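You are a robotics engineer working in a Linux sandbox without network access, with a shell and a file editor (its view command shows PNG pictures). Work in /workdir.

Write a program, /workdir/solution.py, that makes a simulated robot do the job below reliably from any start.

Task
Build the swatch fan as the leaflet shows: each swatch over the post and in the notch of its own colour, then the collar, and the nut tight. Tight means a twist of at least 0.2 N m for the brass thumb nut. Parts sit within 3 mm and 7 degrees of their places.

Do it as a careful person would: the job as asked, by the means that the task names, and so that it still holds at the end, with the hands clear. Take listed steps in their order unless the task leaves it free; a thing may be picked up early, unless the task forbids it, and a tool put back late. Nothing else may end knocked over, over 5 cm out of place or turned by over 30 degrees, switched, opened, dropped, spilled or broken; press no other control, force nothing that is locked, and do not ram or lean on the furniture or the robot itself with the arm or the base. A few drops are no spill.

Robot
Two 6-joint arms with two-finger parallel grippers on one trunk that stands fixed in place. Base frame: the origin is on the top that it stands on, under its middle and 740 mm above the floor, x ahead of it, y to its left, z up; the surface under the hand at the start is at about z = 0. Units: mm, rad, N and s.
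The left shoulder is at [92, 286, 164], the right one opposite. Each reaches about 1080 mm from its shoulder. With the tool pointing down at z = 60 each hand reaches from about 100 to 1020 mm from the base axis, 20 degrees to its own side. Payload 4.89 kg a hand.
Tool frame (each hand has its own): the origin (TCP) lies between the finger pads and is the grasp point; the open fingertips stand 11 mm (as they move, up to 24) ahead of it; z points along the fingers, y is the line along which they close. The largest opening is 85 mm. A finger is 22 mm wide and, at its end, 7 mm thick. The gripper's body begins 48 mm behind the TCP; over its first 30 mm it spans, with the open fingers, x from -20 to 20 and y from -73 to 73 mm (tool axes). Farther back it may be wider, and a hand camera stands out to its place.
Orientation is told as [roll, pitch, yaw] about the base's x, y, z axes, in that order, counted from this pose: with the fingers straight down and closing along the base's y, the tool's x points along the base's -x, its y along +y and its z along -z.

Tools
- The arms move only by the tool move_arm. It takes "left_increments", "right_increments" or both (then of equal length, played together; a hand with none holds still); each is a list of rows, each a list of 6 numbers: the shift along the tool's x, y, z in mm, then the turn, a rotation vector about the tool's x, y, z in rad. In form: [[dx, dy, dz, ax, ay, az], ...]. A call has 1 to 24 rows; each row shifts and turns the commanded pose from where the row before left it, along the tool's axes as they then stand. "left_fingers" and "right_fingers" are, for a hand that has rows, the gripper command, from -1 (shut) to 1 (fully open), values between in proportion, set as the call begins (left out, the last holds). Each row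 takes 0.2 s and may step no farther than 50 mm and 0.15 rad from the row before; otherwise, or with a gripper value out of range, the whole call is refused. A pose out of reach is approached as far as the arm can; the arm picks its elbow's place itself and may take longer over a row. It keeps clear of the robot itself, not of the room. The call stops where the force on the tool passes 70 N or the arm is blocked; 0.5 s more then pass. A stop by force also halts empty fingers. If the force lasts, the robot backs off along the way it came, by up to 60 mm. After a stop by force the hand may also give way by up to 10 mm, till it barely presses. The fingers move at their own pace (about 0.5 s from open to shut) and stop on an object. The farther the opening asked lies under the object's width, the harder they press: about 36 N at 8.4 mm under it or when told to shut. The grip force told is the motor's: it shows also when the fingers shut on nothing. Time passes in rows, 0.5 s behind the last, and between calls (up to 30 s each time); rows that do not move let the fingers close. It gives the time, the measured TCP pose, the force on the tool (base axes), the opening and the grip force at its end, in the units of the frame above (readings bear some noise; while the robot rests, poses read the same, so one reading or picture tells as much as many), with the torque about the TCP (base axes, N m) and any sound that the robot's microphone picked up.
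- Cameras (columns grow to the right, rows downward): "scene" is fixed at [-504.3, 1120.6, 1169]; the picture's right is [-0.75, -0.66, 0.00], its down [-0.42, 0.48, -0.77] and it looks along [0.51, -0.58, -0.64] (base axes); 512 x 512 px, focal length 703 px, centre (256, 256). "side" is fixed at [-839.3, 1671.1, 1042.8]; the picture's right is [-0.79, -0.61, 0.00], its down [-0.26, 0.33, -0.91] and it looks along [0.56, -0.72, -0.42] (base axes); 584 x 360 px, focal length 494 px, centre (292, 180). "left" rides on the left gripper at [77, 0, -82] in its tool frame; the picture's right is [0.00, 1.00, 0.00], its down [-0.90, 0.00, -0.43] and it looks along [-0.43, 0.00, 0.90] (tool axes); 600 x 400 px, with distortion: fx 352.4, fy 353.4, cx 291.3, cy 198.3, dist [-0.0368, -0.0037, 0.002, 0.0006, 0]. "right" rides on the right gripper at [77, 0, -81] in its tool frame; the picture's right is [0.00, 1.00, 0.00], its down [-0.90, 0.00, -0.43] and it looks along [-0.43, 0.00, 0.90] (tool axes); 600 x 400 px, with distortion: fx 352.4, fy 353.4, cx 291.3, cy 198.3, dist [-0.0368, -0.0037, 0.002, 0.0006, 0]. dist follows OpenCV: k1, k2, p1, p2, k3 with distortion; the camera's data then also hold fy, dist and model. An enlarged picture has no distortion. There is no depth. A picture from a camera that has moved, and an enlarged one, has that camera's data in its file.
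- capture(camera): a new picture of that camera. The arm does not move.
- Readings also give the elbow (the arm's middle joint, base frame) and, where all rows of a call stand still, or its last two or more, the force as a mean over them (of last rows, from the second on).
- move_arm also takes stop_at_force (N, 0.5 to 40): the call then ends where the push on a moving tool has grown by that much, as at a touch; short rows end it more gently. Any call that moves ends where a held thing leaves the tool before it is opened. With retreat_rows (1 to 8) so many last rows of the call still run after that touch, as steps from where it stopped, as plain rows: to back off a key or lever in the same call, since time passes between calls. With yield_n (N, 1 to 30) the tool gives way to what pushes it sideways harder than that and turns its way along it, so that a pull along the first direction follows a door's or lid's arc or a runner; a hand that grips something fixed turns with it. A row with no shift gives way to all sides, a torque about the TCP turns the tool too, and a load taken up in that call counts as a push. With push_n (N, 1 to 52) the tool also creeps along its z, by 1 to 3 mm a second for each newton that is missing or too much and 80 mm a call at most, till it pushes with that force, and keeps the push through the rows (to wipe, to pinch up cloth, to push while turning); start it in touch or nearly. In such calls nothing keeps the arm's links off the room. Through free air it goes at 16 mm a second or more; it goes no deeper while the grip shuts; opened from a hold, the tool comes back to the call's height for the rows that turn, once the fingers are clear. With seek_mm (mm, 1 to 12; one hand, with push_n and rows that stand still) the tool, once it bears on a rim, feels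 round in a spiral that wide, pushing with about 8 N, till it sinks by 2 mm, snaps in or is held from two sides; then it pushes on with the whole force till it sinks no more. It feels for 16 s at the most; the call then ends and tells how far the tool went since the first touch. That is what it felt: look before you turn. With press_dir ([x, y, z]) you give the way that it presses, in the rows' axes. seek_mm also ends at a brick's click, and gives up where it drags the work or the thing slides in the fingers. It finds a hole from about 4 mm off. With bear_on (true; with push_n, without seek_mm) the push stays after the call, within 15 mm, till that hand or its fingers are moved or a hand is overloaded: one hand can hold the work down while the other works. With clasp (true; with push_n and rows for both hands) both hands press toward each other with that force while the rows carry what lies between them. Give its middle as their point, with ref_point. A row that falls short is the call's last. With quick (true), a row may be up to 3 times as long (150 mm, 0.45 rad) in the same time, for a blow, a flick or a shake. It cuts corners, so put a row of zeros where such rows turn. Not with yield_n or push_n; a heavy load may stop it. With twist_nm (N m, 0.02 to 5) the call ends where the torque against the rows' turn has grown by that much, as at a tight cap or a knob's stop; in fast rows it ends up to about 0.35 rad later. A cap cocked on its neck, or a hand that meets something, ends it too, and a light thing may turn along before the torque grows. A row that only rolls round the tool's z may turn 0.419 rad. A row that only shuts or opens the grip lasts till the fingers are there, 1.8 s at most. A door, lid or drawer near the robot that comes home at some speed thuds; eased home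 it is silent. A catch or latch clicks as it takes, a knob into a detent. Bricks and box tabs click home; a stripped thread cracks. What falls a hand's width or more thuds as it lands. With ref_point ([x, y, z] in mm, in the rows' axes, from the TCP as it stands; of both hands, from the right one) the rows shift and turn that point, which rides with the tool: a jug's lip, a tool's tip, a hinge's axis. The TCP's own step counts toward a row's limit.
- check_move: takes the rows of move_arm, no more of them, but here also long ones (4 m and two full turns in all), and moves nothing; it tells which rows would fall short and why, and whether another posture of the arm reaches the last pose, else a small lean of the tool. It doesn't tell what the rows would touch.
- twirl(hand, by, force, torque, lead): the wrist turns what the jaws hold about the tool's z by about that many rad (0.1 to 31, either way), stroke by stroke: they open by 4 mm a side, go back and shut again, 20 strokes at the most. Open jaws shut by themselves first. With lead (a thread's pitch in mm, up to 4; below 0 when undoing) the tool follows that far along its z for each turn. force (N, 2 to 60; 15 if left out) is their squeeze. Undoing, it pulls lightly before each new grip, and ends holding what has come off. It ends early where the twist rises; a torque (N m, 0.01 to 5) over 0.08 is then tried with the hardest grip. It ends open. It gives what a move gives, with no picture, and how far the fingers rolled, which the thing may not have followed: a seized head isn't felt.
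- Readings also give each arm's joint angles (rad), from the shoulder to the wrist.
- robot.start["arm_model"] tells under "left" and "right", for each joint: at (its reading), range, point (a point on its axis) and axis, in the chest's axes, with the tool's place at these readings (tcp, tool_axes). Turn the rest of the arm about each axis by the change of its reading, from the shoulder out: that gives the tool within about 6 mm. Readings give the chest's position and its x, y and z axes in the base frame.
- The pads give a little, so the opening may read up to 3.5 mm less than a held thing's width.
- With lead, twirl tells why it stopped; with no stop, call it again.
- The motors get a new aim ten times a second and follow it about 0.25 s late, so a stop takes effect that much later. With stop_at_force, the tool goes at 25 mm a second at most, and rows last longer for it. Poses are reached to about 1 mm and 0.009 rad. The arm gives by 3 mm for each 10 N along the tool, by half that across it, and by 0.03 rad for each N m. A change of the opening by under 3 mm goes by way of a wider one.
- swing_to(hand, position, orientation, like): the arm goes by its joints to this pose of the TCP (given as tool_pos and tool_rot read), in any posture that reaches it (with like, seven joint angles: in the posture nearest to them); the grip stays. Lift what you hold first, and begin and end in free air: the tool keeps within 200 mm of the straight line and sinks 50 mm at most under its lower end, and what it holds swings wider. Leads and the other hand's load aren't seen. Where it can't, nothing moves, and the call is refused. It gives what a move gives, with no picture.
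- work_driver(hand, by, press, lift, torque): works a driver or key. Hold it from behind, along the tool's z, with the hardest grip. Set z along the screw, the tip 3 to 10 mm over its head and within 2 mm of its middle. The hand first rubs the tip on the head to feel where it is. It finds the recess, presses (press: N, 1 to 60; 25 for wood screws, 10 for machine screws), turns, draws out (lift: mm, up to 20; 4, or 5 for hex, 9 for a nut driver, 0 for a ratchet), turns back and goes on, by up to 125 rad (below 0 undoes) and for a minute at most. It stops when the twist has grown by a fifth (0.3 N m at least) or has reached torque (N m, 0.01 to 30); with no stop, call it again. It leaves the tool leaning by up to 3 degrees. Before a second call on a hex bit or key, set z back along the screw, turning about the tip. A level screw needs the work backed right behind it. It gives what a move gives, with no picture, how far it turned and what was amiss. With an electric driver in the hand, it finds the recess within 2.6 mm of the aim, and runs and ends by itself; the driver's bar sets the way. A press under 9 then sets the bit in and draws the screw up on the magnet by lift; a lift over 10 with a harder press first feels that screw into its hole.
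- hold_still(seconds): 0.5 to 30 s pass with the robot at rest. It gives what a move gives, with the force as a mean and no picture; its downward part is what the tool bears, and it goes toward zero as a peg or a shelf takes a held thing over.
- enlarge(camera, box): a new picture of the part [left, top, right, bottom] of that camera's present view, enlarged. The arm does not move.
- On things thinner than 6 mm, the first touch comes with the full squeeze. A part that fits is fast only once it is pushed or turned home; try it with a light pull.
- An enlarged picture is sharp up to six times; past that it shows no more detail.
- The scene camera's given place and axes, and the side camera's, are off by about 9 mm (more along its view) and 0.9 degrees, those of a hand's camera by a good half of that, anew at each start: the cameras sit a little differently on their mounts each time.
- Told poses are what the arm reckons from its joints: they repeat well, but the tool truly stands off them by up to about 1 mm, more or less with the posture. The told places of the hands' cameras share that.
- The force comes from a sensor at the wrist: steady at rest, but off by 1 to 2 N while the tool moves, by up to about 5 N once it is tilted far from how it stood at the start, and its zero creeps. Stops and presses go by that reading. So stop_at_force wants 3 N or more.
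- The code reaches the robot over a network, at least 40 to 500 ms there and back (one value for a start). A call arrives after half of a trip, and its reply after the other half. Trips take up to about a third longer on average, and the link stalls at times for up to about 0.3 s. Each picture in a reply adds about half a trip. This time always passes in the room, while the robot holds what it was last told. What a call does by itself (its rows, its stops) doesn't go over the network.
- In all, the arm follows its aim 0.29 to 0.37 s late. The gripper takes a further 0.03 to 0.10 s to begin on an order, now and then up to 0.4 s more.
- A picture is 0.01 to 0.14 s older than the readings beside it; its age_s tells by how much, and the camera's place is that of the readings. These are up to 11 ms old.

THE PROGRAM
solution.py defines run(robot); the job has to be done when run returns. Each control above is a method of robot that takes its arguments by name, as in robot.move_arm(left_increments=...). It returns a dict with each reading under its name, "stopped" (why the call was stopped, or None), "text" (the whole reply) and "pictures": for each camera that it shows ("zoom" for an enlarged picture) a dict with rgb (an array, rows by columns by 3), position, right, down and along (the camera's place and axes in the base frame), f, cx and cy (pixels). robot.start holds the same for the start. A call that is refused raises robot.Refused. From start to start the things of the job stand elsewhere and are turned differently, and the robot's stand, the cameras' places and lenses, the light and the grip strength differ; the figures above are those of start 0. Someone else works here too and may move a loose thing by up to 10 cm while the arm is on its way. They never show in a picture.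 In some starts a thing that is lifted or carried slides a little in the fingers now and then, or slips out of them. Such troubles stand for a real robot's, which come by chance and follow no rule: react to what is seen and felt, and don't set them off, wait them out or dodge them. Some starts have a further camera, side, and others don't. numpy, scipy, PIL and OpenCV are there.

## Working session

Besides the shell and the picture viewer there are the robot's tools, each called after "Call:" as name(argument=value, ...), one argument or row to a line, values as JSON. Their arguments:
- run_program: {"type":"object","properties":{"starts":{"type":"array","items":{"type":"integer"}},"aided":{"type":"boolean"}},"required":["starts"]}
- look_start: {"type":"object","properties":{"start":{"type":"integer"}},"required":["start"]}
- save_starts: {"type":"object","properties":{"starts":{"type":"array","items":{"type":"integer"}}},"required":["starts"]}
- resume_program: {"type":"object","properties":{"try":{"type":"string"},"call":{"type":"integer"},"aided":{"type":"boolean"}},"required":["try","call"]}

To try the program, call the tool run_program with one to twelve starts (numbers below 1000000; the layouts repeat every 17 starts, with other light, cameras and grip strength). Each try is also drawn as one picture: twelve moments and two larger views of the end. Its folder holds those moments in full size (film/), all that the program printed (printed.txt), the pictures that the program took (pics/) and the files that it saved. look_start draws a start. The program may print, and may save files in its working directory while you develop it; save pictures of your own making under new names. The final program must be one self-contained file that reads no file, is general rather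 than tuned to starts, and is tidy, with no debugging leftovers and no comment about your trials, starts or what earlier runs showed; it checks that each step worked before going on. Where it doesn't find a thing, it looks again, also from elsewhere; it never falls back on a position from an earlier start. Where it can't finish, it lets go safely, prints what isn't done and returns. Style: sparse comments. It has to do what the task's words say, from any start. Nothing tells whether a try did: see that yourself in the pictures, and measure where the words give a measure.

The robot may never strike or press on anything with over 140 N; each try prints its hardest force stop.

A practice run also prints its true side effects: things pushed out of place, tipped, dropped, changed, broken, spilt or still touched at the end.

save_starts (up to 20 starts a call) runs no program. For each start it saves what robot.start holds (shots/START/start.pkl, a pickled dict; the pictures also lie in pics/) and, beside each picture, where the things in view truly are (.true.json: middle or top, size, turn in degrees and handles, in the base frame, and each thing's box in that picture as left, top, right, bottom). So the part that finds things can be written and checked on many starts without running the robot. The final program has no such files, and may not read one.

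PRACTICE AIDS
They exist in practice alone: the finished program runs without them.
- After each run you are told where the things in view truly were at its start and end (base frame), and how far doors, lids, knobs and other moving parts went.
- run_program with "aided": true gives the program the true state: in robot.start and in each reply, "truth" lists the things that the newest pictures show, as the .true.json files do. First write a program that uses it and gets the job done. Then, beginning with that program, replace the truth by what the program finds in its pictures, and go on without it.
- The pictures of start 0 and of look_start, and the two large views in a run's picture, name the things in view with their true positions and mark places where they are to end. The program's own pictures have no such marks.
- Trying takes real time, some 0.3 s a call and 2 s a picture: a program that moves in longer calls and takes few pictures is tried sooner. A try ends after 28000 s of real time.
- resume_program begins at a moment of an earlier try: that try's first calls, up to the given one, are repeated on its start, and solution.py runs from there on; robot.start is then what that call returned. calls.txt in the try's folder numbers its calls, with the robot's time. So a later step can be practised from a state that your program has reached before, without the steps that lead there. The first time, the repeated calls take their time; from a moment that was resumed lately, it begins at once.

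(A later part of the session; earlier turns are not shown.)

```bash
cd /workdir && cat dev/things.py dev/parts.py && cat dev/hooks.py dev/x_tight.py dev/mk.py dev/bundle.py
```

```text
class Thing:
    """T is where it was last seen; outline is what a close-up of it has to show; lies are the ways it may lie."""

    spread = np.array([4, 4, 4, 0.05, 0.05, 0.05])
    pivot = (0, 0, 0)
    yaws = rolls = [0.0]
    sure, plain = 0.45, 0.75
    one_view = [1, 1, 1, 0.1, 0.1, 1]

    def __init__(self, name, model, outline):
        self.name, self.model, self.outline = name, model, np.array(outline, float)
        self.T = None
        self.lies, self.ruled_out = [], []

    def points(self):
        return carry(self.T, self.outline)

    def spot(self, views, allowed, taken, anyhow=True):
        """Its rough pose from its colours, or None."""
        found = []
        for lie in self.lies if anyhow else self.lies[:1]:
            found.append(search(views, *lie, allowed))
            if found[-1][1] > 0.72:
                break
        T, score = best(found)
        return T if score > 0.5 else None

    def guesses(self, views):
        middle = self.points().mean(0)
        found = [search(views, *lie, lambda p: norm(p - middle, axis=-1) < 90) for lie in self.lies]
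        found = [T for T, score in found if score > 0.35]
        near = [[nudged(P, self.pivot, spin=(roll, 0, 0)) for P in depths(views[-1], T, 12) for roll in self.rolls] for T in found]
        return found + [P for poses in near for P, _ in slide(views[-1], self.model, poses, 6, keep=3)]

    def resembles(self, views, T):
        yaw_pitch = math.atan2(T[1, 0], T[0, 0]), -math.asin(T[2, 0])
        origin = carry(T, self.pivot) - attitude(yaw_pitch).apply(self.pivot)
        return likeness(views, self.lies[-1][0], np.r_[origin, yaw_pitch][None])[0] > 0.25

    def near(self, views, T, spread, reach=4.0, slack=1e-3):
        """Its pose and the quality of the fit, where it is known to within reach (mm)."""
        slid = slide(views[-1], self.model, [T @ frame(about_z(yaw)) for yaw in self.yaws], reach)
        return best(fit(views, self.model, P, spread, (2, 1.2, 0.7, 0.4, 0.3), self.pivot, slack) for P in [T] + [P for P, _ in slid])

    def match(self, views, scene):
        """Its pose in these close-ups and the quality of the fit, 0 where it is not in them."""
        among = [view.among(scene) for view in views]
        spread = self.spread * (self.one_view if len(views) == 1 else 1)

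        def refine(P):
            return fit(among, self.model, P, spread, pivot=self.pivot, slack=0.3)

        def possible(P):
            points = carry(P, self.model.edges[::5, :3])
            return (-15 < points[:, 2].min() < RAIL + 10 or scene.room(points) < 25) and self.resembles(views, P)

        T, quality = self.near(among, self.T, spread, slack=0.3)
        if quality < self.plain or not possible(T):
            T, quality = best(f for f in [*map(refine, self.guesses(views)), (T, quality)] if possible(f[0]))
        for x in np.random.default_rng(0).normal(size=(8, 6)) * spread * 0.4:
            if 0 < quality < self.plain:
                T, quality = best([(T, quality), refine(nudged(T, self.pivot, x[:3], x[3:]))])
        return self.which_way_up(among, T, quality, refine) if quality else (T, quality)

    def which_way_up(self, views, T, quality, refine):
        return (nudged(T, self.pivot, spin=(math.pi, 0, 0)) if T[2, 2] < 0 else T), quality


def depths(view, T, span):
    return [shifted(T, d * unit(T[:3, 3] - view.eye)) for d in np.arange(-span, span + 1, 6)]


class Stand(Thing):
    spread = np.array([4, 4, 4, 0.03, 0.03, 0.04])
    pivot = (35, 0, 20)
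    sure, plain = 0.35, 0.55

    def __init__(self):
        super().__init__("stand", stand_model(), [(-30, 0, 0), (43, 95, 0), (43, -95, 0), (105, 0, 0), (0, 0, POST)])
        self.lies = [(stand_probes(), (-1, 8), 0)]
        self.top = post_model().solid(ring(12, 10), ring(12, BOSS))

    def take(self, part):
        edges = self.model.edges
        edges[(norm(edges[:, :2], axis=1) < 11.5) & (edges[:, 2] < part.seat[2, 3] + 0.1), 13] *= 0.05
        self.model.add(part.model, part.seat, 0.5)
        self.top = post_model().add(part.model, part.seat)


class Part(Thing):
    """A grip pinches it at one of pinches, with the fingertips depth below; seat is its place on the stand."""

    overturned = False

    def __init__(self, *arguments):
        super().__init__(*arguments)
        self.bad_grips, self.bad_spots = [], []

    def laid_at(self, T):
        return sum(norm((T - spot)[:2, 3]) < 20 for spot in self.bad_spots)

    def grips(self, T, leans=(0.0, 0.25, -0.25, 0.5, -0.5, 0.8, -0.8)):
        """For it lying at T: tool poses in its own frame, each with how awkward it is."""
        side, yaws, width, depth = self.hold(T)
        for (i, pinch), yaw, lean in product(enumerate(self.pinches), yaws, leans):
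            grip = frame(side, pinch) @ pinched(tool_rot(yaw, lean), (0, 0, 0), width, depth)
            tool, askew = (T @ grip)[:3, :3], tilt_of(-grip[:3, 2])
            cost = 6 * askew + 10 * max(0, askew - 0.6) + 8 * max(0, tilt_of(-tool[:, 2]) - 0.3)
            yield grip, cost + 2 * i + 10 * abs(tool[2, 1])


class Swatch(Part):
    """T takes the side that lies up for its top; overturned tells whether that is truly its back."""

    pinches = [(r, 0, 2.3) for r in (30, 42, 54, 20)]
    seat_yaws, rolls = [0.0], list(np.arange(-3, 5) * math.pi / 8)
    pivot = (30, 0, 2.5)
    spread = np.array([4, 4, 4, 0.1, 0.05, 0.05])

    def __init__(self, k):
        super().__init__(COLOURS[k] + " swatch", swatch_model(COLOURS[k]), [(-11, 0, 0), (133, 0, 0)])
        self.colour, self.seat = COLOURS[k], notch_frame(k, BOSS + HUB * k)
        broad, narrow = swatch_probes(self.colour, 1), swatch_probes(self.colour, 0.25)
        self.lies = [(broad, (12, 17), 0), (broad, (0, 75), 0.7), (narrow, (0, 75), 0.7)]

    def which_way_up(self, views, T, quality, refine):
        """The nail's domed face shows highlights from every side, its flat back none."""
        T, quality = super().which_way_up(views, T, quality, refine)
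        x, y = np.meshgrid(np.arange(88, 140, 0.5), np.arange(-14, 14, 0.5))
        points, nail = carry(T, np.dstack([x, y, np.full(x.shape, 3.0)])), (abs(y) < 6) & (x > 99) & (x + 1.5 * abs(y) < 130)
        gloss = []
        for view in views:
            px = view.pixels(points)
            whole = view.shows(points[nail]).all() and view.tint(px[nail], TINTS.index(self.colour)).mean() > 0.6
            if whole and unit(view.eye - T[:3, 3]) @ T[:3, 2] > 0.4:
                gloss.append(np.sort(cv2.morphologyEx(view.sample(px).min(2), cv2.MORPH_TOPHAT, np.ones((11, 11)))[nail])[-6])
        self.overturned = min(gloss, default=1) < 0.12
        return T, quality

    def width(self, grip):
        return 4.0 if abs(grip[2, 1]) > 0.7 else NAIL_WIDTH if grip[0, 3] > 90 else 12.0

    def hold(self, T):
        if abs(T[2, 1]) > T[2, 2]:
            return turn([-math.copysign(math.pi / 2, T[2, 1]), 0, 0]), (0.0, math.pi), 4.0, 4.0
        return np.eye(3), (0.0, math.pi), 12.0, 3.3

    def grips(self, T, *leans):
        if self.overturned:
            for lean, (depth, cost) in product((0.9, 0.7, 0.5), ((11.0, 1.0), (4.5, 3.0))):
                for rot in (tool_rot(0, lean), tool_rot(math.pi, -lean)):
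                    yield pinched(rot, NAIL, NAIL_WIDTH, depth), cost - lean + 10 * abs(T[2, 1])
        for grip, cost in super().grips(T, *leans):
            yield grip, cost + 0.9 * (grip[0, 0] > 0)

    def sits(self, off):
        hub, stem = carry(off, [(0, 0, 0), (77, 0, 0)])
        return not self.overturned and max(norm(hub[:2]), abs(stem[1])) < 4 and max(abs(hub[2]), abs(stem[2])) < 2.5


class Washer(Part):
    """The collar or the nut: round, with a hole through its middle."""

    seat_yaws, one_view = list(np.arange(12) * math.pi / 6), 1
    lying, on_rim = [np.zeros(3), *ring(0.65, 0, 8)], list(ring(math.pi / 2, 0, 16))

    def __init__(self, name, model, height):
        super().__init__(name, model, ring(13, height / 2, 4))
        self.height, self.pivot = height, self.pinches[0]

    def resembles(self, views, T):
        return True

    def width(self, grip):
        return self.diameter

    def hold(self, T):
        quarters = round(tilt_of(T[:3, 2]) / (math.pi / 2) - 0.1)
        side = about_z(math.atan2(T[2, 1], T[2, 0]) * (quarters == 1)) @ turn([0, quarters * math.pi / 2, 0])
        return side, (0.0, math.pi) if quarters == 1 else self.seat_yaws, self.diameter, self.depths[quarters]

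    def stances(self, leans, place, z):
        return [frame(turn(lean), place) @ frame(pos=[0, 0, -z]) for lean in leans]

    def brass(self, view, T):
        return view.tint(view.pixels(carry(T, ring(8, self.height))), TINTS.index("brass")).mean()

    def spot(self, views, allowed, taken, anyhow=True):
        found = []
        for view in views:
            for place in holes(view, BOARD + self.height):
                known = [view.on_level(view.pixels(p), place[2]) for p in taken + self.ruled_out]
                if allowed(place) and all(norm(p - place) > 16 for p in known):
                    for T, score in slide(view, self.model, self.stances(self.lying, place, self.height), 2):
                        found.append((T, score + self.shine * self.brass(view, T)))
        T, score = best(found)
        return T if score > 0.28 else None

    def guesses(self, views):
        middle, found = frame(pos=carry(self.T, self.pivot)), []
        for view in views:
            for leans, keep in ((self.lying, 5), (self.on_rim, 3)):
                poses = [T for at in depths(view, middle, 48) for T in self.stances(leans, at[:3, 3], self.pivot[2])]
                found += [P for P, _ in slide(view, self.model, poses, 14, keep)]
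        return found

    def sits(self, off):
        return norm(off[:2, 3]) < 4 and self.levels[0] < off[2, 3] < self.levels[1] and tilt_of(off[:3, 2]) < 0.14


class Collar(Washer):
    diameter, depths, pinches = 22.0, (2.5, 8.0), [(0, 0, 4)]
    spread = np.array([4, 4, 4, 0.08, 0.08, 1e-4])
    seat, levels, shine = frame(pos=[0, 0, BOSS + 6 * HUB]), (-3.5, 2.2), -0.3

    def __init__(self):
        super().__init__("collar", washer_model(8, 160), 8.0)


class Nut(Washer):
    diameter, depths, pinches = 25.0, (5.5, 8.0, 3.0), [(0, 0, 8.5)]
    spread = np.array([4, 4, 4, 0.08, 0.08, 0.3])
    yaws = list(np.radians([0, 5, 10, 15, -10, -5]))
    seat, levels, shine = frame(pos=[0, 0, 62]), (-9.5, 4.0), 0.3

    def __init__(self):
        super().__init__("nut", nut_model(), 13.0)

    def which_way_up(self, views, T, quality, refine):
        return best([(T, quality), refine(nudged(T, self.pivot, spin=(math.pi, 0, 0)))])


COLOURS = ["red", "orange", "yellow", "green", "blue", "purple"]
BOARD, RAIL, BOSS, POST, HUB = 6.0, 15.0, 18.0, 68.0, 5.0
NAIL, NAIL_WIDTH = np.array([109.0, 0.0, 3.0]), 17.0


def notch_frame(k, z=0.0):
    return frame(about_z(math.radians(50 - 20 * k)), [0, 0, z])


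def post_model():
    m = Model(1.0).solid(ring(2.85, BOSS), ring(2.85, 51.2), weights=(0, 1, 0))
    m.solid(ring(3.02, 51.2), ring(3.02, POST - 1), weights=(0.5, 1, 0))
    return m.solid(ring(3.02, POST - 1), ring(2.03, POST), weights=(0, 0, 1))


def stand_model():
    m = Model(1.5).add(post_model(), np.eye(4))
    front = [(104.7 * math.cos(a), 104.7 * math.sin(a)) for a in np.radians(np.linspace(-65.8, 65.8, 19))]
    back = [(30.6 * math.cos(a) - 1, 30.6 * math.sin(a)) for a in np.radians(np.linspace(138.4, 221.6, 7))]
    m.solid(flat(front + back, 0), flat(front + back, 9.4), weights=(0.1, 0.1, 0.2))
    m.solid(ring(12, 10), ring(12, BOSS))
    for k in range(6):
        floor = 17.1 + HUB * k
        block = Model(1.5).solid(rect(72, 82, -9.7, 9.7, 10), rect(72, 82, -9.7, 9.7, floor), weights=(1, 1, 0.3))
        for y in ((-9.7, -6.75), (6.75, 9.7)):
            block.solid(rect(72, 82, *y, floor), rect(72, 82, *y, floor + 4.95), weights=(0, 0.5, 0.2))
        m.add(block, notch_frame(k))
    return m


def board_model(homes):
    """The work board, with its rails under the swatches that lie at these poses."""
    m, rails = Model(), Model()
    for x in (5, 80):
        rails.block(rect(x - 7, x + 7, -44, 44, BOARD - RAIL), rect(x - 7, x + 7, -44, 44, 0))
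    for home in homes:
        m.add(rails, home)
    middle = frame(about_z(np.median([yaw_of(T[:3, :3]) for T in homes])), np.mean(homes, 0)[:3, 3] * [1, 1, 0])
    return m.block(*(carry(middle, rect(-120, 180, -390, 390, z)) for z in (-10, BOARD)))


def washer_model(height, least=0.0):
    m = Model(least=least).solid(ring(11.07, 0), ring(11.07, height), weights=(1, 1, 2))
    return m.circle(3.29, height, 2).circle(3.29, 0, 2, -UP)


def swatch_model(colour):
    half = [(98.3, 4.6), (100, 6.8), (103, 8.4), (115, 8.5), (120, 8.1), (125, 6.8), (129, 4.8), (133.1, 1.1)]
    nail = [(x, -y) for x, y in half] + half[::-1]
    m = washer_model(HUB).body(flat(nail, 0.5), flat(nail, 4.5), colour, 0.5)
    return m.body(rect(9, 99, -6, 6, 1), rect(9, 99, -6, 6, 4.1), colour, 0.4)


def nut_model():
    m = Model(least=160).solid(ring(7.5, 0), ring(7.5, 4), weights=(1, 1, 0))
    m.solid(ring(13, 4, 12, math.pi / 12), ring(13, 13, 12, math.pi / 12), weights=(1, 0.5, 2))
    return m.circle(3.29, 13, 2).circle(3.29, 0, 2, -UP)


def probe(points, tint, weight):
    return np.c_[points, np.full(len(points), TINTS.index(tint)), np.full(len(points), weight)]


def swatch_probes(colour, breadth):
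    """Where a swatch shows its colour and where not; on its edge it shows only a part of its breadth."""
    stem = [(x, 3.5 * (-1) ** i * (x < 122)) for i, x in enumerate(range(15, 128, 4))] + [(110, 6), (110, -6)]
    flanks = [(x, y) for x in range(20, 130, 15) for y in (-13, 13)] + [(139, 0), (145, 0)]
    stem, hub = (points * [1, breadth, 0] + [0, 0, 2.5 + 1.5 * breadth] for points in (flat(stem, 0), ring(7.5, 0, 8)))
    return np.vstack([probe(stem, colour, 1), probe(flat(flanks, 3), colour, -1.5),
                      probe(hub, colour, -1), probe(hub, "pale", 1), probe([(0, 0, HUB)], "pale", -2 * breadth)])


def stand_probes():
    rows = [probe(flat([(-20, 0), (0, 35), (0, -35), (40, 0), (45, 40), (45, -40), (96, 0)], 10), "dark", 0.5)]
    for k, colour in enumerate(COLOURS):
        notch = notch_frame(k, 17.1 + HUB * k)
        inside = [(77, 0, 0), (74, 3, 0), (80, -3, 0), (77, 8, 4), (77, -8, 4)]
        rows += [probe(carry(notch, inside), colour, 1), probe(carry(notch, [(77, 20, 0), (77, -20, 0)]), colour, -1)]
    return np.vstack(rows)


# ---- dev hooks ----
import pickle, time, traceback
from PIL import Image
exec(open("/workdir/dev/draw.py").read())
np.set_printoptions(precision=2, suppress=True, linewidth=200)
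DEV = dict(n=0, truth={}, calls=0, t=0.0, job=None)
def six(T): return f"{T[:3,3]} {np.degrees(rotvec(T[:3,:3]))}"
def log(*a): print(f"[{DEV['calls']} {DEV['t']:.0f}s]", *a)
class Spy:
    def __init__(s, r): s.r = r; s.start = r.start; s.Refused = r.Refused
    def __getattr__(s, n):
        def f(**k):
            DEV["calls"] += 1
            o = getattr(s.r, n)(**k)
            DEV["t"] = o.get("t", DEV["t"])
            if n in ("capture", "enlarge"): DEV["truth"].update({t["name"]: t for t in o.get("truth", [])})
            if o.get("stopped") and "force on the tool changed" not in o["stopped"]: log("STOP", n, o["stopped"][:200])
            if n == "check_move" and "fall short" in o["text"] and VERBOSE > 1: log("check", o["text"][:260].replace("\n", " | "))
            return o
        return f
VERBOSE = 1
def err(thing, T):
    key = {"collar": "steel collar", "nut": "brass thumb nut", "stand": "swatch stand"}.get(thing.name, thing.name)
    t = DEV["truth"].get(key)
    if t is None or T is None: return ""
    c = (36.5, 0, 34) if thing.name == "stand" else (61, 0, 3) if "swatch" in thing.name else (0, 0, thing.height / 2)
    return f"err {carry(T, c) - t['centre']}"
def save(views, items, tag):
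    DEV["n"] += 1
    sheet([overlay(v, items) for v in views], f"dbg_{DEV['n']:03d}_{tag.split()[0]}.jpg", len(views))
def wrap_(cls, name):
    def deco(g):
        f = getattr(cls, name)
        setattr(cls, name, lambda *a, **k: g(f, *a, **k))
    return deco
@wrap_(Thing, "match")
def _(f, s, views, scene):
    t0 = time.process_time(); T0 = s.T; T, q = f(s, views, scene)
    save([v.among(scene) for v in views], [(s.model, T0 if T is None else T)], s.name + f"_m{len(views)}")
    log(f"#{DEV['n']} match {s.name} x{len(views)} q={q:.2f}", six(T) if T is not None else None, err(s, T), "OVERTURNED" * int(getattr(s, "overturned", False)), f"cpu {time.process_time()-t0:.1f}")
    if len(views) > 1 or q < s.sure + 0.1: pickle.dump((s.name, T0, T, q, dict(DEV['truth']), {t.name: t.T for t in DEV['job'].known()}, [{k: x for k, x in v.__dict__.items() if k not in ("smooth", "tints", "cover")} | {"solids": v.cover.solids} for v in views], scene.solids), open(f"m_{DEV['n']:03d}.pkl", "wb"))
    return T, q
_near = Thing.near
def near_(s, views, T, *a, **k):
    P, q = _near(s, views, T, *a, **k)
    who = traceback.extract_stack()[-2].name
    if who in ("approach", "sight"):
        save(views, [(s.model, P)], s.name.split()[0] + "_" + who); log(f"#{DEV['n']} {who} {s.name} q={q:.2f} moved", six(inv(T) @ P))
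    return P, q
Thing.near = near_
@wrap_(Job, "find")
def _(f, s, things, views):
    t0 = time.process_time(); old = [t.T for t in things]; f(s, things, views)
    log("find", len(views), "views", [(t.name, "missing" if t.T is o else err(t, t.T) or t.T[:3, 3]) for t, o in zip(things, old)], f"cpu {time.process_time()-t0:.1f}")
@wrap_(Job, "explore")
def _(f, s):
    f(s); log("explored", [(t.name, "missing" if t.T is None else err(t, t.T) or t.T[:3, 3]) for t in [s.stand] + s.swatches], np.round(s.span), [(round(a.room), round(a.front)) for a in s.arms])
@wrap_(Arm, "find_camera")
def _(f, s):
    f(s); log("camera", s.side, round(s.camera_fit, 2), six(inv(s.nominal) @ s.camera))
@wrap_(Job, "plan")
def _(f, s, part, *leans):
    t0 = time.process_time(); arm, grip = f(s, part, *leans); log("plan", part.name, arm.side, six(grip @ frame(DOWN)), f"twist {arm.twist(part.T @ grip):.2f} cpu {time.process_time()-t0:.1f}"); return arm, grip
@wrap_(Arm, "play")
def _(f, s, poses, *a, **k):
    ok = f(s, poses, *a, **k); job = DEV["job"]
    if "stop_at_force" in k and s.load: log("   down", (inv(job.stand.T @ s.load.seat) @ s.pose @ s.held)[:3, 3], "free" if ok else "stop")
    elif not ok: log("   not arrived", s.side, apart(s.pose, poses[-1]) if poses else "", (s.reply["stopped"] or "")[:150])
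    return ok
for cls_ in (Swatch, Washer):
    @wrap_(cls_, "sits")
    def _(f, s, off):
        ok = f(s, off)
        if norm(off[:3, 3]) < 25 and traceback.extract_stack()[-4].name == "mount": log("sits", s.name, ok, six(off))
        return ok
@wrap_(Job, "set_down")
def _(f, s, arm):
    part = arm.load; log("set down", part.name, six(arm.held)); t0 = time.process_time(); f(s, arm); log("   laid at", six(part.T), f"cpu {time.process_time()-t0:.1f}")
@wrap_(Job, "turn_over")
def _(f, s, arm, way):
    log("turn over", arm.side, six(way[0] @ frame(DOWN)), six(way[-1] @ frame(DOWN))); f(s, arm, way)
@wrap_(Job, "__init__")
def _(f, s, robot):
    f(s, robot); DEV["job"] = s
def dump_state(job, name):
    pickle.dump(dict(things={t.name: t.T for t in [job.stand] + job.swatches + [job.collar, job.nut]}, loose=[t.name for t in job.loose], span=job.span, homes=job.homes,
        arms=[{k: getattr(a, k) for k in ("aim", "bias", "camera", "nominal", "camera_fit", "camera_wanted", "room", "front", "white")} for a in job.arms],
        lens=[{k: x for k, x in a.lens.__dict__.items() if k in ("f", "c", "size")} for a in job.arms], active=job.arms.index(job.active), calls=DEV["calls"]), open(name, "wb"))
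@wrap_(Job, "mount")
def _(f, s, part):
    log("=====", part.name); dump_state(s, f"state_{part.name.split()[0]}.pkl"); f(s, part)
    if part is s.nut: dump_state(s, "state_screw.pkl")
@wrap_(Arm, "twirl")
def _(f, s, *a):
    r = f(s, *a); log("twirl", s.side, s.reply.get("fingers rolled"), s.reply.get("strokes"), s.reply["stopped"], f"twist {s.twist(s.pose):.2f}"); return r
@wrap_(Arm, "wrench")
def _(f, s, *a):
    c = DEV["calls"]; r = f(s, *a); log("wrench", a, round(r, 3), "calls", DEV["calls"] - c); return r
@wrap_(Job, "pick")
def _(f, s, part):
    f(s, part); log("   holding", s.active.width, "grip N", s.active.reply[s.active.side + "_gripper_force"])
@wrap_(Job, "review")
def _(f, s):
    old = Thing.resembles
    def res(t, views, T):
        if t is not s.stand: log("review", t.name, likeness(views, t.lies[-1][0], np.r_[T[:3, 3], Rotation.from_matrix(T[:3, :3]).as_euler("ZYX")[:2]][None]))
        return old(t, views, T)
    Thing.resembles = res; f(s)
_run = run
def run(robot):
    import builtins, io
    out, real = open("log.txt", "w"), builtins.print
    def quiet(*a, **k):
        real(*a, **k, file=out); out.flush()
        if not str(a[0]).startswith("["): real(f"[{DEV['calls']}]", *a, **k)
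    globals()["print"] = quiet
    _run(Spy(robot)); log("end; cpu", round(time.process_time()))
_fit = fit
def fit(views, model, *a, **k):
    T, q = _fit(views, model, *a, **k)
    if traceback.extract_stack()[-2].name in ("sight", "inspect"): log(f"   {traceback.extract_stack()[-2].name} stand fit q={q:.2f}", six(T))
    return T, q


def run(robot):
    to_log(); start = 48 if robot.start["t"] < 1330 else 41
    robot, job = restore(robot, f"/workdir/runs/039_start{start}/state_screw.pkl", start)
    for a in job.arms: a.aim = a.pose
    job.active.rise(UP)
    _torque = Arm.torque
    def torque(s):
        t = _torque(s); log(f"   tq {t:.3f} w {s.width} F", s.reply[s.side + "_force"], f"twist {s.twist(s.pose):.3f} z {s.pose[2,3]:.1f}", s.reply["stopped"] or ""); return t
    Arm.torque = torque
    def yaw():
        job.locate(job.stand); log("STAND", f"{math.degrees(yaw_of(job.stand.T[:3, :3])):.1f}", job.stand.T[:3, 3]); job.locate(job.nut); log(DEV["truth"]["brass thumb nut"])
    yaw()
    for _ in range(2):
        arm = job.at_nut(); rose = arm.twirl(15, 0.12); log(arm.reply["text"][-900:]); arm.rise(UP); yaw()
        if rose: break
    for _ in range(2):
        arm = job.at_nut(); arm.wrench(0.27, 6); arm.rise(UP); yaw()
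import sys
parts=["core","arm","parts","things","job"]+(["hooks"] if "-d" in sys.argv else [])+[a for a in sys.argv[1:] if not a.startswith("-")]
s="".join(open(f"/workdir/dev/{p}.py").read() for p in parts)
open("/workdir/solution.py","w").write(s); compile(s,"solution.py","exec"); print(len(s.splitlines()),"lines")
exec(open("/workdir/dev/exp.py").read())
def bundle(views,st,model,seen,mount,sig=0.5):
    n=max(st)+1
    spread=np.r_[6,6,12,.015,.015,.015,20,20,20,.1,.1,.1,np.full(3*n,sig)]
    P=seen[0]; off=np.zeros((n,3))
    matches=[match_edges(v,model,T,0.5) for v,T in zip(views,seen)]
    for soft,reach in ((20,0),(5,0),(1,0),(.4,0),(.25,.6),(.15,.4),(.15,.4),(.15,.4)):
        for v in views: v.T=v.told@mount
        if reach: matches=[match_edges(v,model,shifted(P,off[s]),reach) for v,s in zip(views,st)]
        def errors(x):
            return np.concatenate([edge_errors(m,shifted(P@nudge(x[6:]),off[s]+x[12+3*s:15+3*s]),m["view"].told@mount@nudge(x)) for m,s in zip(matches,st)])
        w=np.concatenate([m["weight"] for m in matches])
        x=solve(errors,w*max(1,4*soft)**2*0.1,spread,np.r_[mount[:3,3],rotvec(mount[:3,:3]),np.zeros(6),off.ravel()],soft)
        sc=np.median(np.abs(errors(x))[w>.2])
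        mount=mount@nudge(x); P=P@nudge(x[6:]); off=off+x[12:].reshape(-1,3)
    for v in views: v.T=v.told@mount
    return mount,P,off,sc
if __name__=="__main__":
  res={}
  for s in (5,1,8,12):
    d=pickle.load(open(f"runs/009_start{s}/data.pkl","rb"))
    for side in ("left","right"):
        V=[];seen=[];st=[]
        for k,pic,tool,w in d[side]["views"]:
            v=View(pic); a=Arm.__new__(Arm); a.width=w; v.cover=a.finger_cover(tool)
            T0=d["stand"]
            c=slide(v,ST,[shifted(T0,unit(T0[:3,3]-v.eye)*e) for e in range(-18,19,6)],15)[0]
            T,q=fit([v],ST,c,[5,5,10,.03,.03,.05]); V.append(v); seen.append(T); st.append(k)
        mount,P,off,sc=bundle(V,st,ST,seen,np.eye(4))
        print(s,side,"mount",mount[:3,3],np.degrees(rotvec(mount[:3,:3])),"stand-truth",P[:3,3]-T0[:3,3],np.degrees(lean_of(P[:3,2])),round(sc,3))
        print("   off",off.ravel())
        r=[]
        for v,k in zip(V,st):
            T,q=fit([v],ST,shifted(P,off[k]),[1,1,.01,1e-4,1e-4,1e-4],reaches=(.6,.4,.3)); r.append((T[:3,3]-P[:3,3]-off[k])[:2])
        print("   res",np.array(r[:8]).ravel())
        res[s,side]=mount
  pickle.dump(res,open("dev/mounts009.pkl","wb"))
```

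```bash
cd /workdir && cat dev/core.py && ls runs | tail -20
```

```text
import copy
import math
from functools import cache, cached_property
from itertools import product

import cv2
import numpy as np
from scipy.spatial.transform import Rotation

UP = np.array([0.0, 0.0, 1.0])
HUES = dict(red=(-5, 16), orange=(27, 13), yellow=(50, 12), green=(119, 35), blue=(224, 24), purple=(278, 26),
            brass=(44, 12))
TINTS = list(HUES) + ["pale", "dark"]
inv = np.linalg.inv
norm = np.linalg.norm


def unit(v):
    return v / norm(v, axis=-1, keepdims=True)


def wrap(a):
    return (a + math.pi) % (2 * math.pi) - math.pi


def best(scored):
    return max(scored, key=lambda pair: pair[1], default=(None, 0.0))


def ramp(x, zero, one):
    return np.clip((x - zero) / (one - zero), 0, 1)


def turn(vector):
    return cv2.Rodrigues(np.asarray(vector, float))[0]


def about_z(angle):
    return turn([0, 0, angle])


def frame(rot=np.eye(3), pos=(0, 0, 0)):
    T = np.eye(4)
    T[:3, :3], T[:3, 3] = rot, pos
    return T


def nudged(T, pivot, shift=(0, 0, 0), spin=(0, 0, 0)):
    return T @ frame(turn(spin), np.add(pivot, shift)) @ frame(pos=np.negative(pivot))


def shifted(T, by):
    return frame(T[:3, :3], T[:3, 3] + by)


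def rotvec(rot):
    return Rotation.from_matrix(rot).as_rotvec()


def attitude(yaw_pitch):
    return Rotation.from_euler("ZY", yaw_pitch)


def carry(T, points):
    return np.asarray(points, float) @ T[:3, :3].T + T[:3, 3]


def ring(radius, z, n=24, phase=0.0):
    a = phase + np.arange(n) * 2 * math.pi / n
    return np.c_[radius * np.cos(a), radius * np.sin(a), np.full(n, float(z))]


def flat(corners, z):
    return np.c_[np.asarray(corners, float), np.full(len(corners), float(z))]


def rect(x0, x1, y0, y1, z):
    return flat([(x0, y0), (x1, y0), (x1, y1), (x0, y1)], z)


class Model:
    """Convex solids, and samples of their edges: point, direction, the two faces' normals, crease, weight, tint.

    A view that shows less weight of edges than least bears it out only in part.
    """

    def __init__(self, step=1.2, least=0.0):
        self.step, self.least = step, least
        self.edges = np.zeros((0, 15))
        self.solids = []

    def edge(self, a, b, n1, n2, weight, tint=-1):
        n = max(1, int(norm(b - a) / self.step))
        points = a + (b - a) * ((np.arange(n) + 0.5) / n)[:, None]
        rest = np.r_[unit(b - a), n1, n2, float(tint < 0 and n1 @ n2 < 0.8), weight, tint]
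        return np.c_[points, np.tile(rest, (n, 1))]

    def block(self, low, high):
        """A solid that is only in the way."""
        return self.solid(low, high, (0, 0, 0))

    def solid(self, low, high, weights=(1, 1, 1), tint=-1):
        """A prism or frustum between two anticlockwise rings; weights for its low, side and high edges."""
        n = len(low)
        sides = unit(np.cross(np.roll(low, -1, 0) - low, high - low))
        top = unit(np.cross(high - high.mean(0), np.roll(high, -1, 0) - high.mean(0)).sum(0))
        rows = [self.edges]
        for i in range(n):
            j = (i + 1) % n
            for a, b, other, w in ((low[i], low[j], -top, weights[0]), (low[i], high[i], sides[i - 1], weights[1]),
                                   (high[i], high[j], top, weights[2])):
                if w:
                    rows.append(self.edge(a, b, sides[i], other, w, tint))
        self.edges = np.vstack(rows)
        normals = np.vstack([sides, top, -top])
        offsets = np.sum(normals * np.vstack([low, high[0], low[0]]), 1)
        self.solids.append((normals, offsets, np.vstack([low, high])))
        return self

    def body(self, low, high, colour, weight):
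        """A coloured solid, of which only the outline counts."""
        return self.solid(low, high, (weight,) * 3, TINTS.index(colour))

    def lines(self, corners, facing, weight=1.0):
        for a, b in zip(corners[:-1], corners[1:]):
            rows = self.edge(np.array(a, float), np.array(b, float), facing, facing, weight)
            rows[:, 12] = 1.0
            self.edges = np.vstack([self.edges, rows])
        return self

    def circle(self, radius, z, weight=1.0, facing=UP):
        points = ring(radius, z, 32)
        return self.lines(np.vstack([points, points[:1]]), facing, weight)

    def add(self, other, T=np.eye(4), weight=1.0):
        e = other.edges.copy()
        e[:, :3] = carry(T, e[:, :3])
        e[:, 3:12] = (e[:, 3:12].reshape(-1, 3) @ T[:3, :3].T).reshape(-1, 9)
        e[:, 13] *= weight
        self.edges = np.vstack([self.edges, e[e[:, 13] > 0]])
        for normals, offsets, corners in other.solids:
            normals = normals @ T[:3, :3].T
            self.solids.append((normals, offsets + normals @ T[:3, 3], carry(T, corners)))
        return self

    def hides(self, points, eye):
        ray = eye - points
        way = unit(ray)
        hidden = np.zeros(len(points), bool)
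        for normals, offsets, corners in self.solids:
            middle = (corners.min(0) + corners.max(0)) / 2
            radius, gap = norm(corners - middle, axis=1).max(), eye - middle
            i = np.flatnonzero((gap @ gap - (way @ gap) ** 2 < radius ** 2) & ~hidden)
            if len(i):
                slope = ray[i] @ normals.T
                slope[np.abs(slope) < 1e-9] = 1e-9
                t = (offsets - 0.02 - (points[i] + 0.25 * way[i]) @ normals.T) / slope
                hidden[i] = np.where(slope < 0, t, 0).max(1) < np.where(slope > 0, t, 1).min(1)
        return hidden

    def room(self, points):
        """Roughly how far these points keep from the solids."""
        return min(((points @ normals.T - offsets).max(1).min() for normals, offsets, _ in self.solids), default=math.inf)

    def visible(self, eye):
        e = self.edges
        ray = eye - e[:, :3]
        a, b = np.sum(ray * e[:, 6:9], 1) > 0, np.sum(ray * e[:, 9:12], 1) > 0
        e = e[(a != b) | (a & b & (e[:, 12] > 0))]
        return e[~self.hides(e[:, :3], eye)]


class View:
    """A picture with its camera; mount is the correction of the told camera frame."""

    def __init__(self, pic, mount=np.eye(4), white=None):
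        self.rgb = np.ascontiguousarray(pic["rgb"])
        self.f = np.array([pic["f"], pic.get("fy", pic["f"])], float)
        self.c = np.array([pic["cx"], pic["cy"]], float)
        if pic.get("dist") is not None:
            K = np.array([[self.f[0], 0, self.c[0]], [0, self.f[1], self.c[1]], [0, 0, 1]])
            self.rgb = cv2.undistort(self.rgb, K, np.asarray(pic["dist"], float))
        u, _, v = np.linalg.svd(np.array([pic["right"], pic["down"], pic["along"]], float).T)
        self.told = frame(u @ v, pic["position"])
        self.T = self.told @ mount
        self.cover = Model()
        self.white = self.grey_level() if white is None else white
        self.size = np.array(self.rgb.shape[1::-1])
        self.smooth = cv2.GaussianBlur(np.sqrt(self.rgb.astype(np.float32) / 255 + 0.01), (0, 0), 0.9)
        self.grain = np.median(norm((self.smooth[2:] - self.smooth[:-2])[::3, ::3], axis=2)) / 2 + 2e-4

    def grey_level(self):
        px = self.rgb[::4, ::4].reshape(-1, 3) + 1.0
        level = px.mean(1)
        grey = (level >= np.percentile(level, 40)) & (px.min(1) > 0.55 * px.max(1))
        return np.median(px[grey] / level[grey, None], 0) * np.median(level[grey]) if grey.any() else np.full(3, 128.0)

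    @cached_property
    def tints(self):
        """How much each pixel shows of each of TINTS; last, whether it is in open view."""
        balanced = cv2.GaussianBlur((self.rgb / self.white).astype(np.float32), (0, 0), 0.8)
        hue, saturation, value = cv2.split(cv2.cvtColor(balanced, cv2.COLOR_RGB2HSV))
        vivid = ramp(saturation, 0.2, 0.45) * ramp(value, 0.25, 0.45)
        layers = [vivid * ramp(abs((hue - mid + 180) % 360 - 180), wide, 0.6 * wide) for mid, wide in HUES.values()]
        layers += [ramp(value, 0.6, 1.3) * ramp(saturation, 0.45, 0.25), ramp(value, 0.75, 0.35)]
        clear = np.zeros(hue.shape, np.float32)
        clear[1:-1, 1:-1] = 1
        for _, _, corners in self.cover.solids:
            cv2.fillConvexPoly(clear, cv2.convexHull(self.pixels(corners).astype(np.int32)), 0)
        return np.dstack(layers + [np.ones_like(clear)]) * clear[..., None]

    def among(self, scene):
        view = copy.copy(self)
        view.tints = self.tints
        view.cover = Model().add(self.cover).add(scene)
        return view

    @property
    def eye(self):
        return self.T[:3, 3]

    def pixels(self, points, T=None):
        T = self.T if T is None else T
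        d = (np.asarray(points, float) - T[:3, 3]) @ T[:3, :3]
        return self.c + self.f * d[..., :2] / np.maximum(d[..., 2:], 1.0) - 0.5

    def ray(self, pixel):
        d = (np.asarray(pixel, float) + 0.5 - self.c) / self.f
        return np.concatenate([d, np.ones(d.shape[:-1] + (1,))], -1) @ self.T[:3, :3].T

    def on_level(self, pixel, z):
        d = self.ray(pixel)
        return self.eye + d * (z - self.eye[2]) / d[..., 2:]

    def scale(self, point):
        return self.f[0] / norm(self.eye - point)

    def frames(self, points, margin=3):
        px = self.pixels(points)
        return np.all((px >= margin) & (px < self.size - margin), 1)

    def shows(self, points, margin=3):
        return self.frames(points, margin) & ~self.cover.hides(points, self.eye)

    def tint(self, px, layer):
        u, v = np.moveaxis(np.clip(px + 0.5, 0, self.size - 1).astype(int), -1, 0)
        return self.tints[v, u, layer]

    def sample(self, px):
        px = px.astype(np.float32)
        return cv2.remap(self.smooth, px[..., 0], px[..., 1], cv2.INTER_LINEAR, borderMode=cv2.BORDER_REPLICATE)


def match_edges(view, model, T, reach):
    """For each visible edge sample, the nearest strong picture edge within reach (mm)."""
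    e = model.visible(carry(inv(T), view.eye))
    e = e[view.frames(carry(T, e[:, :3]))]
    hidden = view.cover.hides(carry(T, e[:, :3]), view.eye)
    wanted, e = e[:, 13] @ (1 - 0.5 * hidden), e[~hidden]
    if len(e) < 3:
        return None
    points = carry(T, e[:, :3])
    px = view.pixels(points)
    along, out = (unit(view.pixels(points + 0.2 * d @ T[:3, :3].T) - px + 1e-9) for d in (e[:, 3:6], e[:, 6:9] + e[:, 9:12]))
    across = along[:, ::-1] * [1, -1]
    across *= np.where(np.sum(across * out, 1, keepdims=True) < 0, -1, 1)
    scale = view.scale(points.mean(0))
    span = int(max(2.5, reach * scale)) + 2
    steps = np.arange(-span, span + 1.0)
    line = px[:, None] + steps[None, :, None] * across[:, None]
    wide = max(1.0, 0.2 * scale)
    profile = sum(view.sample(line + k * wide * along[:, None]) for k in (-1, -0.5, 0, 0.5, 1)) / 5
    grad = norm(profile[:, 2:] - profile[:, :-2], axis=2) / 2
    mid = grad[:, 1:-1]
    peak = (mid >= grad[:, :-2]) & (mid >= grad[:, 2:]) & (mid > 2 * view.grain)
    trust = np.ones(mid.shape)
    if (tinted := e[:, 14] >= 0).any():
        beyond = line[tinted, 2:-2] + max(3.0, 0.5 * scale) * across[tinted, None]
        trust[tinted] = 1 - 0.8 * view.tint(beyond, e[tinted, 14:].astype(int))
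    score = peak * trust * np.sqrt(mid) * np.exp(-0.9 * (steps[2:-2] / (span - 1.5)) ** 2)
    k, i = score.argmax(1), np.arange(len(e))
    a, b, c = grad[i, k], grad[i, k + 1], grad[i, k + 2]
    shift = steps[k + 2] + (0.5 * (a - c) / np.minimum(a - 2 * b + c, -1e-9)).clip(-0.5, 0.5)
    strength = (score[i, k] > 0) * trust[i, k] * ramp(b, 1.5 * view.grain, 6 * view.grain + 0.008)
    return dict(view=view, points=e[:, :3], across=across, found=px + shift[:, None] * across, scale=scale,
                weight=e[:, 13] * strength, share=e[:, 13] * np.minimum(2 * strength, 1), wanted=wanted)


def solve(errors, weights, spread, offset, soft):
    """Robust Gauss-Newton; spread and offset give a prior on each unknown."""
    x = np.zeros(len(spread))
    r0 = errors(x)
    h = np.minimum(spread, 1.0) * 1e-3
    J = np.array([(errors(np.eye(len(x))[i] * h[i]) - r0) / h[i] for i in range(len(x))]).T
    for _ in range(6):
        w = weights / (1 + ((r0 + J @ x) / soft) ** 2) ** 2 / (2 * soft) ** 2
        H = J.T @ (J * w[:, None]) + np.diag(spread ** -2.0)
        x = -np.linalg.solve(H, J.T @ (w * r0) + offset * spread ** -2.0)
    return x


def fit(views, model, T, spread, reaches=(3, 2, 1.2, 0.7, 0.4, 0.3), pivot=(0, 0, 0), slack=1e-3):
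    """The pose of a model from its edges, and the share of them that the pictures bear out; a view may be off by slack."""
    spread = np.r_[spread, np.full(2 * len(views), slack)]
    total = np.zeros(len(spread))

    def moved(x):
        return nudged(T, pivot, x[:3], x[3:6])

    def shift(x, i):
        return views[i].T[:3, :2] @ (total + x)[6 + 2 * i:8 + 2 * i]

    def errors(x):
        return np.concatenate([np.sum((views[i].pixels(carry(moved(x), m["points"]) + shift(x, i)) - m["found"]) * m["across"], 1)
                               / m["scale"] for i, m in matches.items()])

    for reach in reaches:
        matches = {i: m for i, view in enumerate(views) if (m := match_edges(view, model, shifted(T, shift(0, i)), reach))}
        if not matches:
            return T, 0.0
        weights, shares, scales = (np.hstack([m[key] for m in matches.values()]) for key in ("weight", "share", "scale"))
        x = solve(errors, weights, spread, total, max(0.5 * reach, 0.8 / scales.min()))
        good = np.abs(errors(x)) < max(0.2, 0.7 / scales.min())
        T, total = moved(x), total + x
    wanted = sum(max(model.least, matches[i]["wanted"] if i in matches else 0) for i in range(len(views)))
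    return T, float(shares @ good / wanted)


def slide(view, model, poses, reach, keep=1):
    """The best of these poses with their scores, each also shifted across the picture by up to reach (mm)."""
    scale = max(view.scale(T[:3, 3]) for T in poses)
    shrink = min(1.0, 2.0 / scale)
    small = cv2.resize(view.smooth, None, fx=shrink, fy=shrink, interpolation=cv2.INTER_AREA)
    gx, gy = (cv2.Sobel(small, cv2.CV_32F, a, 1 - a) / 8 for a in (1, 0))
    soft = 3 * np.median(np.hypot(gx, gy)) + 0.004
    span = int(reach * scale * shrink) + 1
    maps = []
    for a in np.arange(12) * math.pi / 12:
        across = norm(gx * math.cos(a) + gy * math.sin(a), axis=2)
        along = norm(gy * math.cos(a) - gx * math.sin(a), axis=2)
        response = cv2.GaussianBlur((across - along) / (np.hypot(across, along) + soft), (0, 0), 1.0)
        maps.append(np.pad(response, span))
    found = []
    for T in poses:
        e = model.visible(carry(inv(T), view.eye))
        points = carry(T, e[:, :3])
        seen = view.shows(points, 1.5 / shrink)
        if seen.sum() < 12:
            continue
        px = view.pixels(points[seen])
        along = view.pixels(points[seen] + 0.2 * e[seen, 3:6] @ T[:3, :3].T) - px
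        bins = np.round(np.arctan2(-along[:, 0], along[:, 1]) * 12 / math.pi).astype(int) % 12
        score = np.zeros((2 * span + 1,) * 2, np.float32)
        for (u, v), b, w in zip(np.round((px + 0.5) * shrink - 0.5).astype(int), bins, e[seen, 13]):
            score += w * maps[b][v:v + 2 * span + 1, u:u + 2 * span + 1]
        v, u = np.unravel_index(score.argmax(), score.shape)
        mid = points[seen].mean(0)
        depth = (mid - view.eye) @ view.T[:3, 2]
        moved = view.eye + depth * view.ray(view.pixels(mid) + np.array([u - span, v - span]) / shrink)
        found.append((shifted(T, moved - mid), score[v, u] / (e[seen, 13].sum() + 10)))
    return sorted(found, key=lambda f: -f[1])[:keep]


def likeness(views, probes, x):
    """How well each pose (x, y, z, yaw, pitch) puts the probes (x, y, z, tint, weight) on their tints."""
    points = probes[:, :3] @ attitude(x[:, 3:]).as_matrix().transpose(0, 2, 1) + x[:, None, :3]
    tint, weight = probes[:, 3].astype(int), probes[:, 4]
    got, wanted = 0.0, 0.3 * weight.clip(0).sum()
    for view in views:
        px = view.pixels(points)
        got, wanted = got + view.tint(px, tint) @ weight, wanted + view.tint(px, -1) @ weight.clip(0)
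    return got / wanted


def search(views, probes, heights, tilt, allowed):
    """The pose whose colours the views bear out best, among the places that allowed() admits, and its score."""
    rng = np.random.default_rng(0)
    mid = np.median(probes[probes[:, 4] > 0, :3], 0)
    probes = probes - np.r_[mid, 0, 0]
    vivid = probes[(probes[:, 4] > 0) & (probes[:, 3] < len(HUES))]
    low, high = np.add(heights, mid[2])
    seeds = [np.zeros((0, 5))]
    for view in views:
        for tint in np.unique(vivid[:, 3]):
            spots, anchors = np.argwhere(view.tints[..., int(tint)] > 0.5)[:, ::-1], vivid[vivid[:, 3] == tint, :3]
            if len(spots) > 8:
                n = 5000 * len(anchors) // len(vivid)
                angles = np.c_[rng.uniform(-math.pi, math.pi, n), tilt * rng.uniform(-1, 1, n) ** 3]
                offset = attitude(angles).apply(rng.choice(anchors, n))
                level = low + (high - low) * rng.random((n, 1)) ** 2 + offset[:, 2:]
                seeds.append(np.c_[view.on_level(rng.choice(spots, n), level) - offset, angles])
    x = np.vstack(seeds)
    for step in (8, 6, 4, 3, 2, 1.5, 1, 0.5, 0):
        x = x[allowed(x[:, :3]) & (x[:, 2] >= low) & (x[:, 2] <= high) & (abs(x[:, 4]) <= tilt)]
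        if not len(x):
            return None, 0.0
        score = np.concatenate([likeness(views, probes, x[i:i + 2000]) for i in range(0, len(x), 2000)])
        top = x[np.argsort(-score)[:int(15 + 15 * step)]]
        noise = rng.normal(size=(1500, 5)) * step * [1, 1, 0, 0.015, 0.015 * (tilt > 0)]
        x = rng.choice(top, 1500) + noise
        x[:, :3] += unit(x[:, :3] - views[0].eye) * rng.normal(size=(1500, 1)) * 1.5 * step
        x = np.vstack([top, x])
    return frame(attitude(top[0, 3:]).as_matrix(), top[0, :3]) @ frame(pos=-mid), float(score.max())


def holes(view, z, keep=40):
    """Places on this level where a small dark spot lies in an even ring, the clearest first."""
    steps = np.arange(-420.0, 421.0)
    grid = np.dstack([*np.meshgrid(steps, steps), np.zeros((len(steps),) * 2)]) + view.on_level(view.size / 2, z)
    px = view.pixels(grid)
    grey = view.sample(px).mean(2)
    band = cv2.circle(np.zeros((15, 15), np.uint8), (7, 7), 7, 1)
    low, high = cv2.erode(grey, band), cv2.dilate(grey, band)
    score = (low - cv2.GaussianBlur(grey, (0, 0), 1.5)) / (high - low + 0.25 * low)
    peaks = (score > 0.1) & (score == cv2.dilate(score, np.ones((15, 15))))
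    places = grid[peaks][np.argsort(-score[peaks])]
    return places[view.shows(places, 6)][:keep] if len(places) else places
033_start14
033_start2
033_start3
034_start12
034_start3
035_start12
035_start2
036_start12
036_start2
037_start12
038_start12
038_start3
039_start34
039_start36
039_start41
039_start48
041_start41
042_start41
043_start48
044_start41
```

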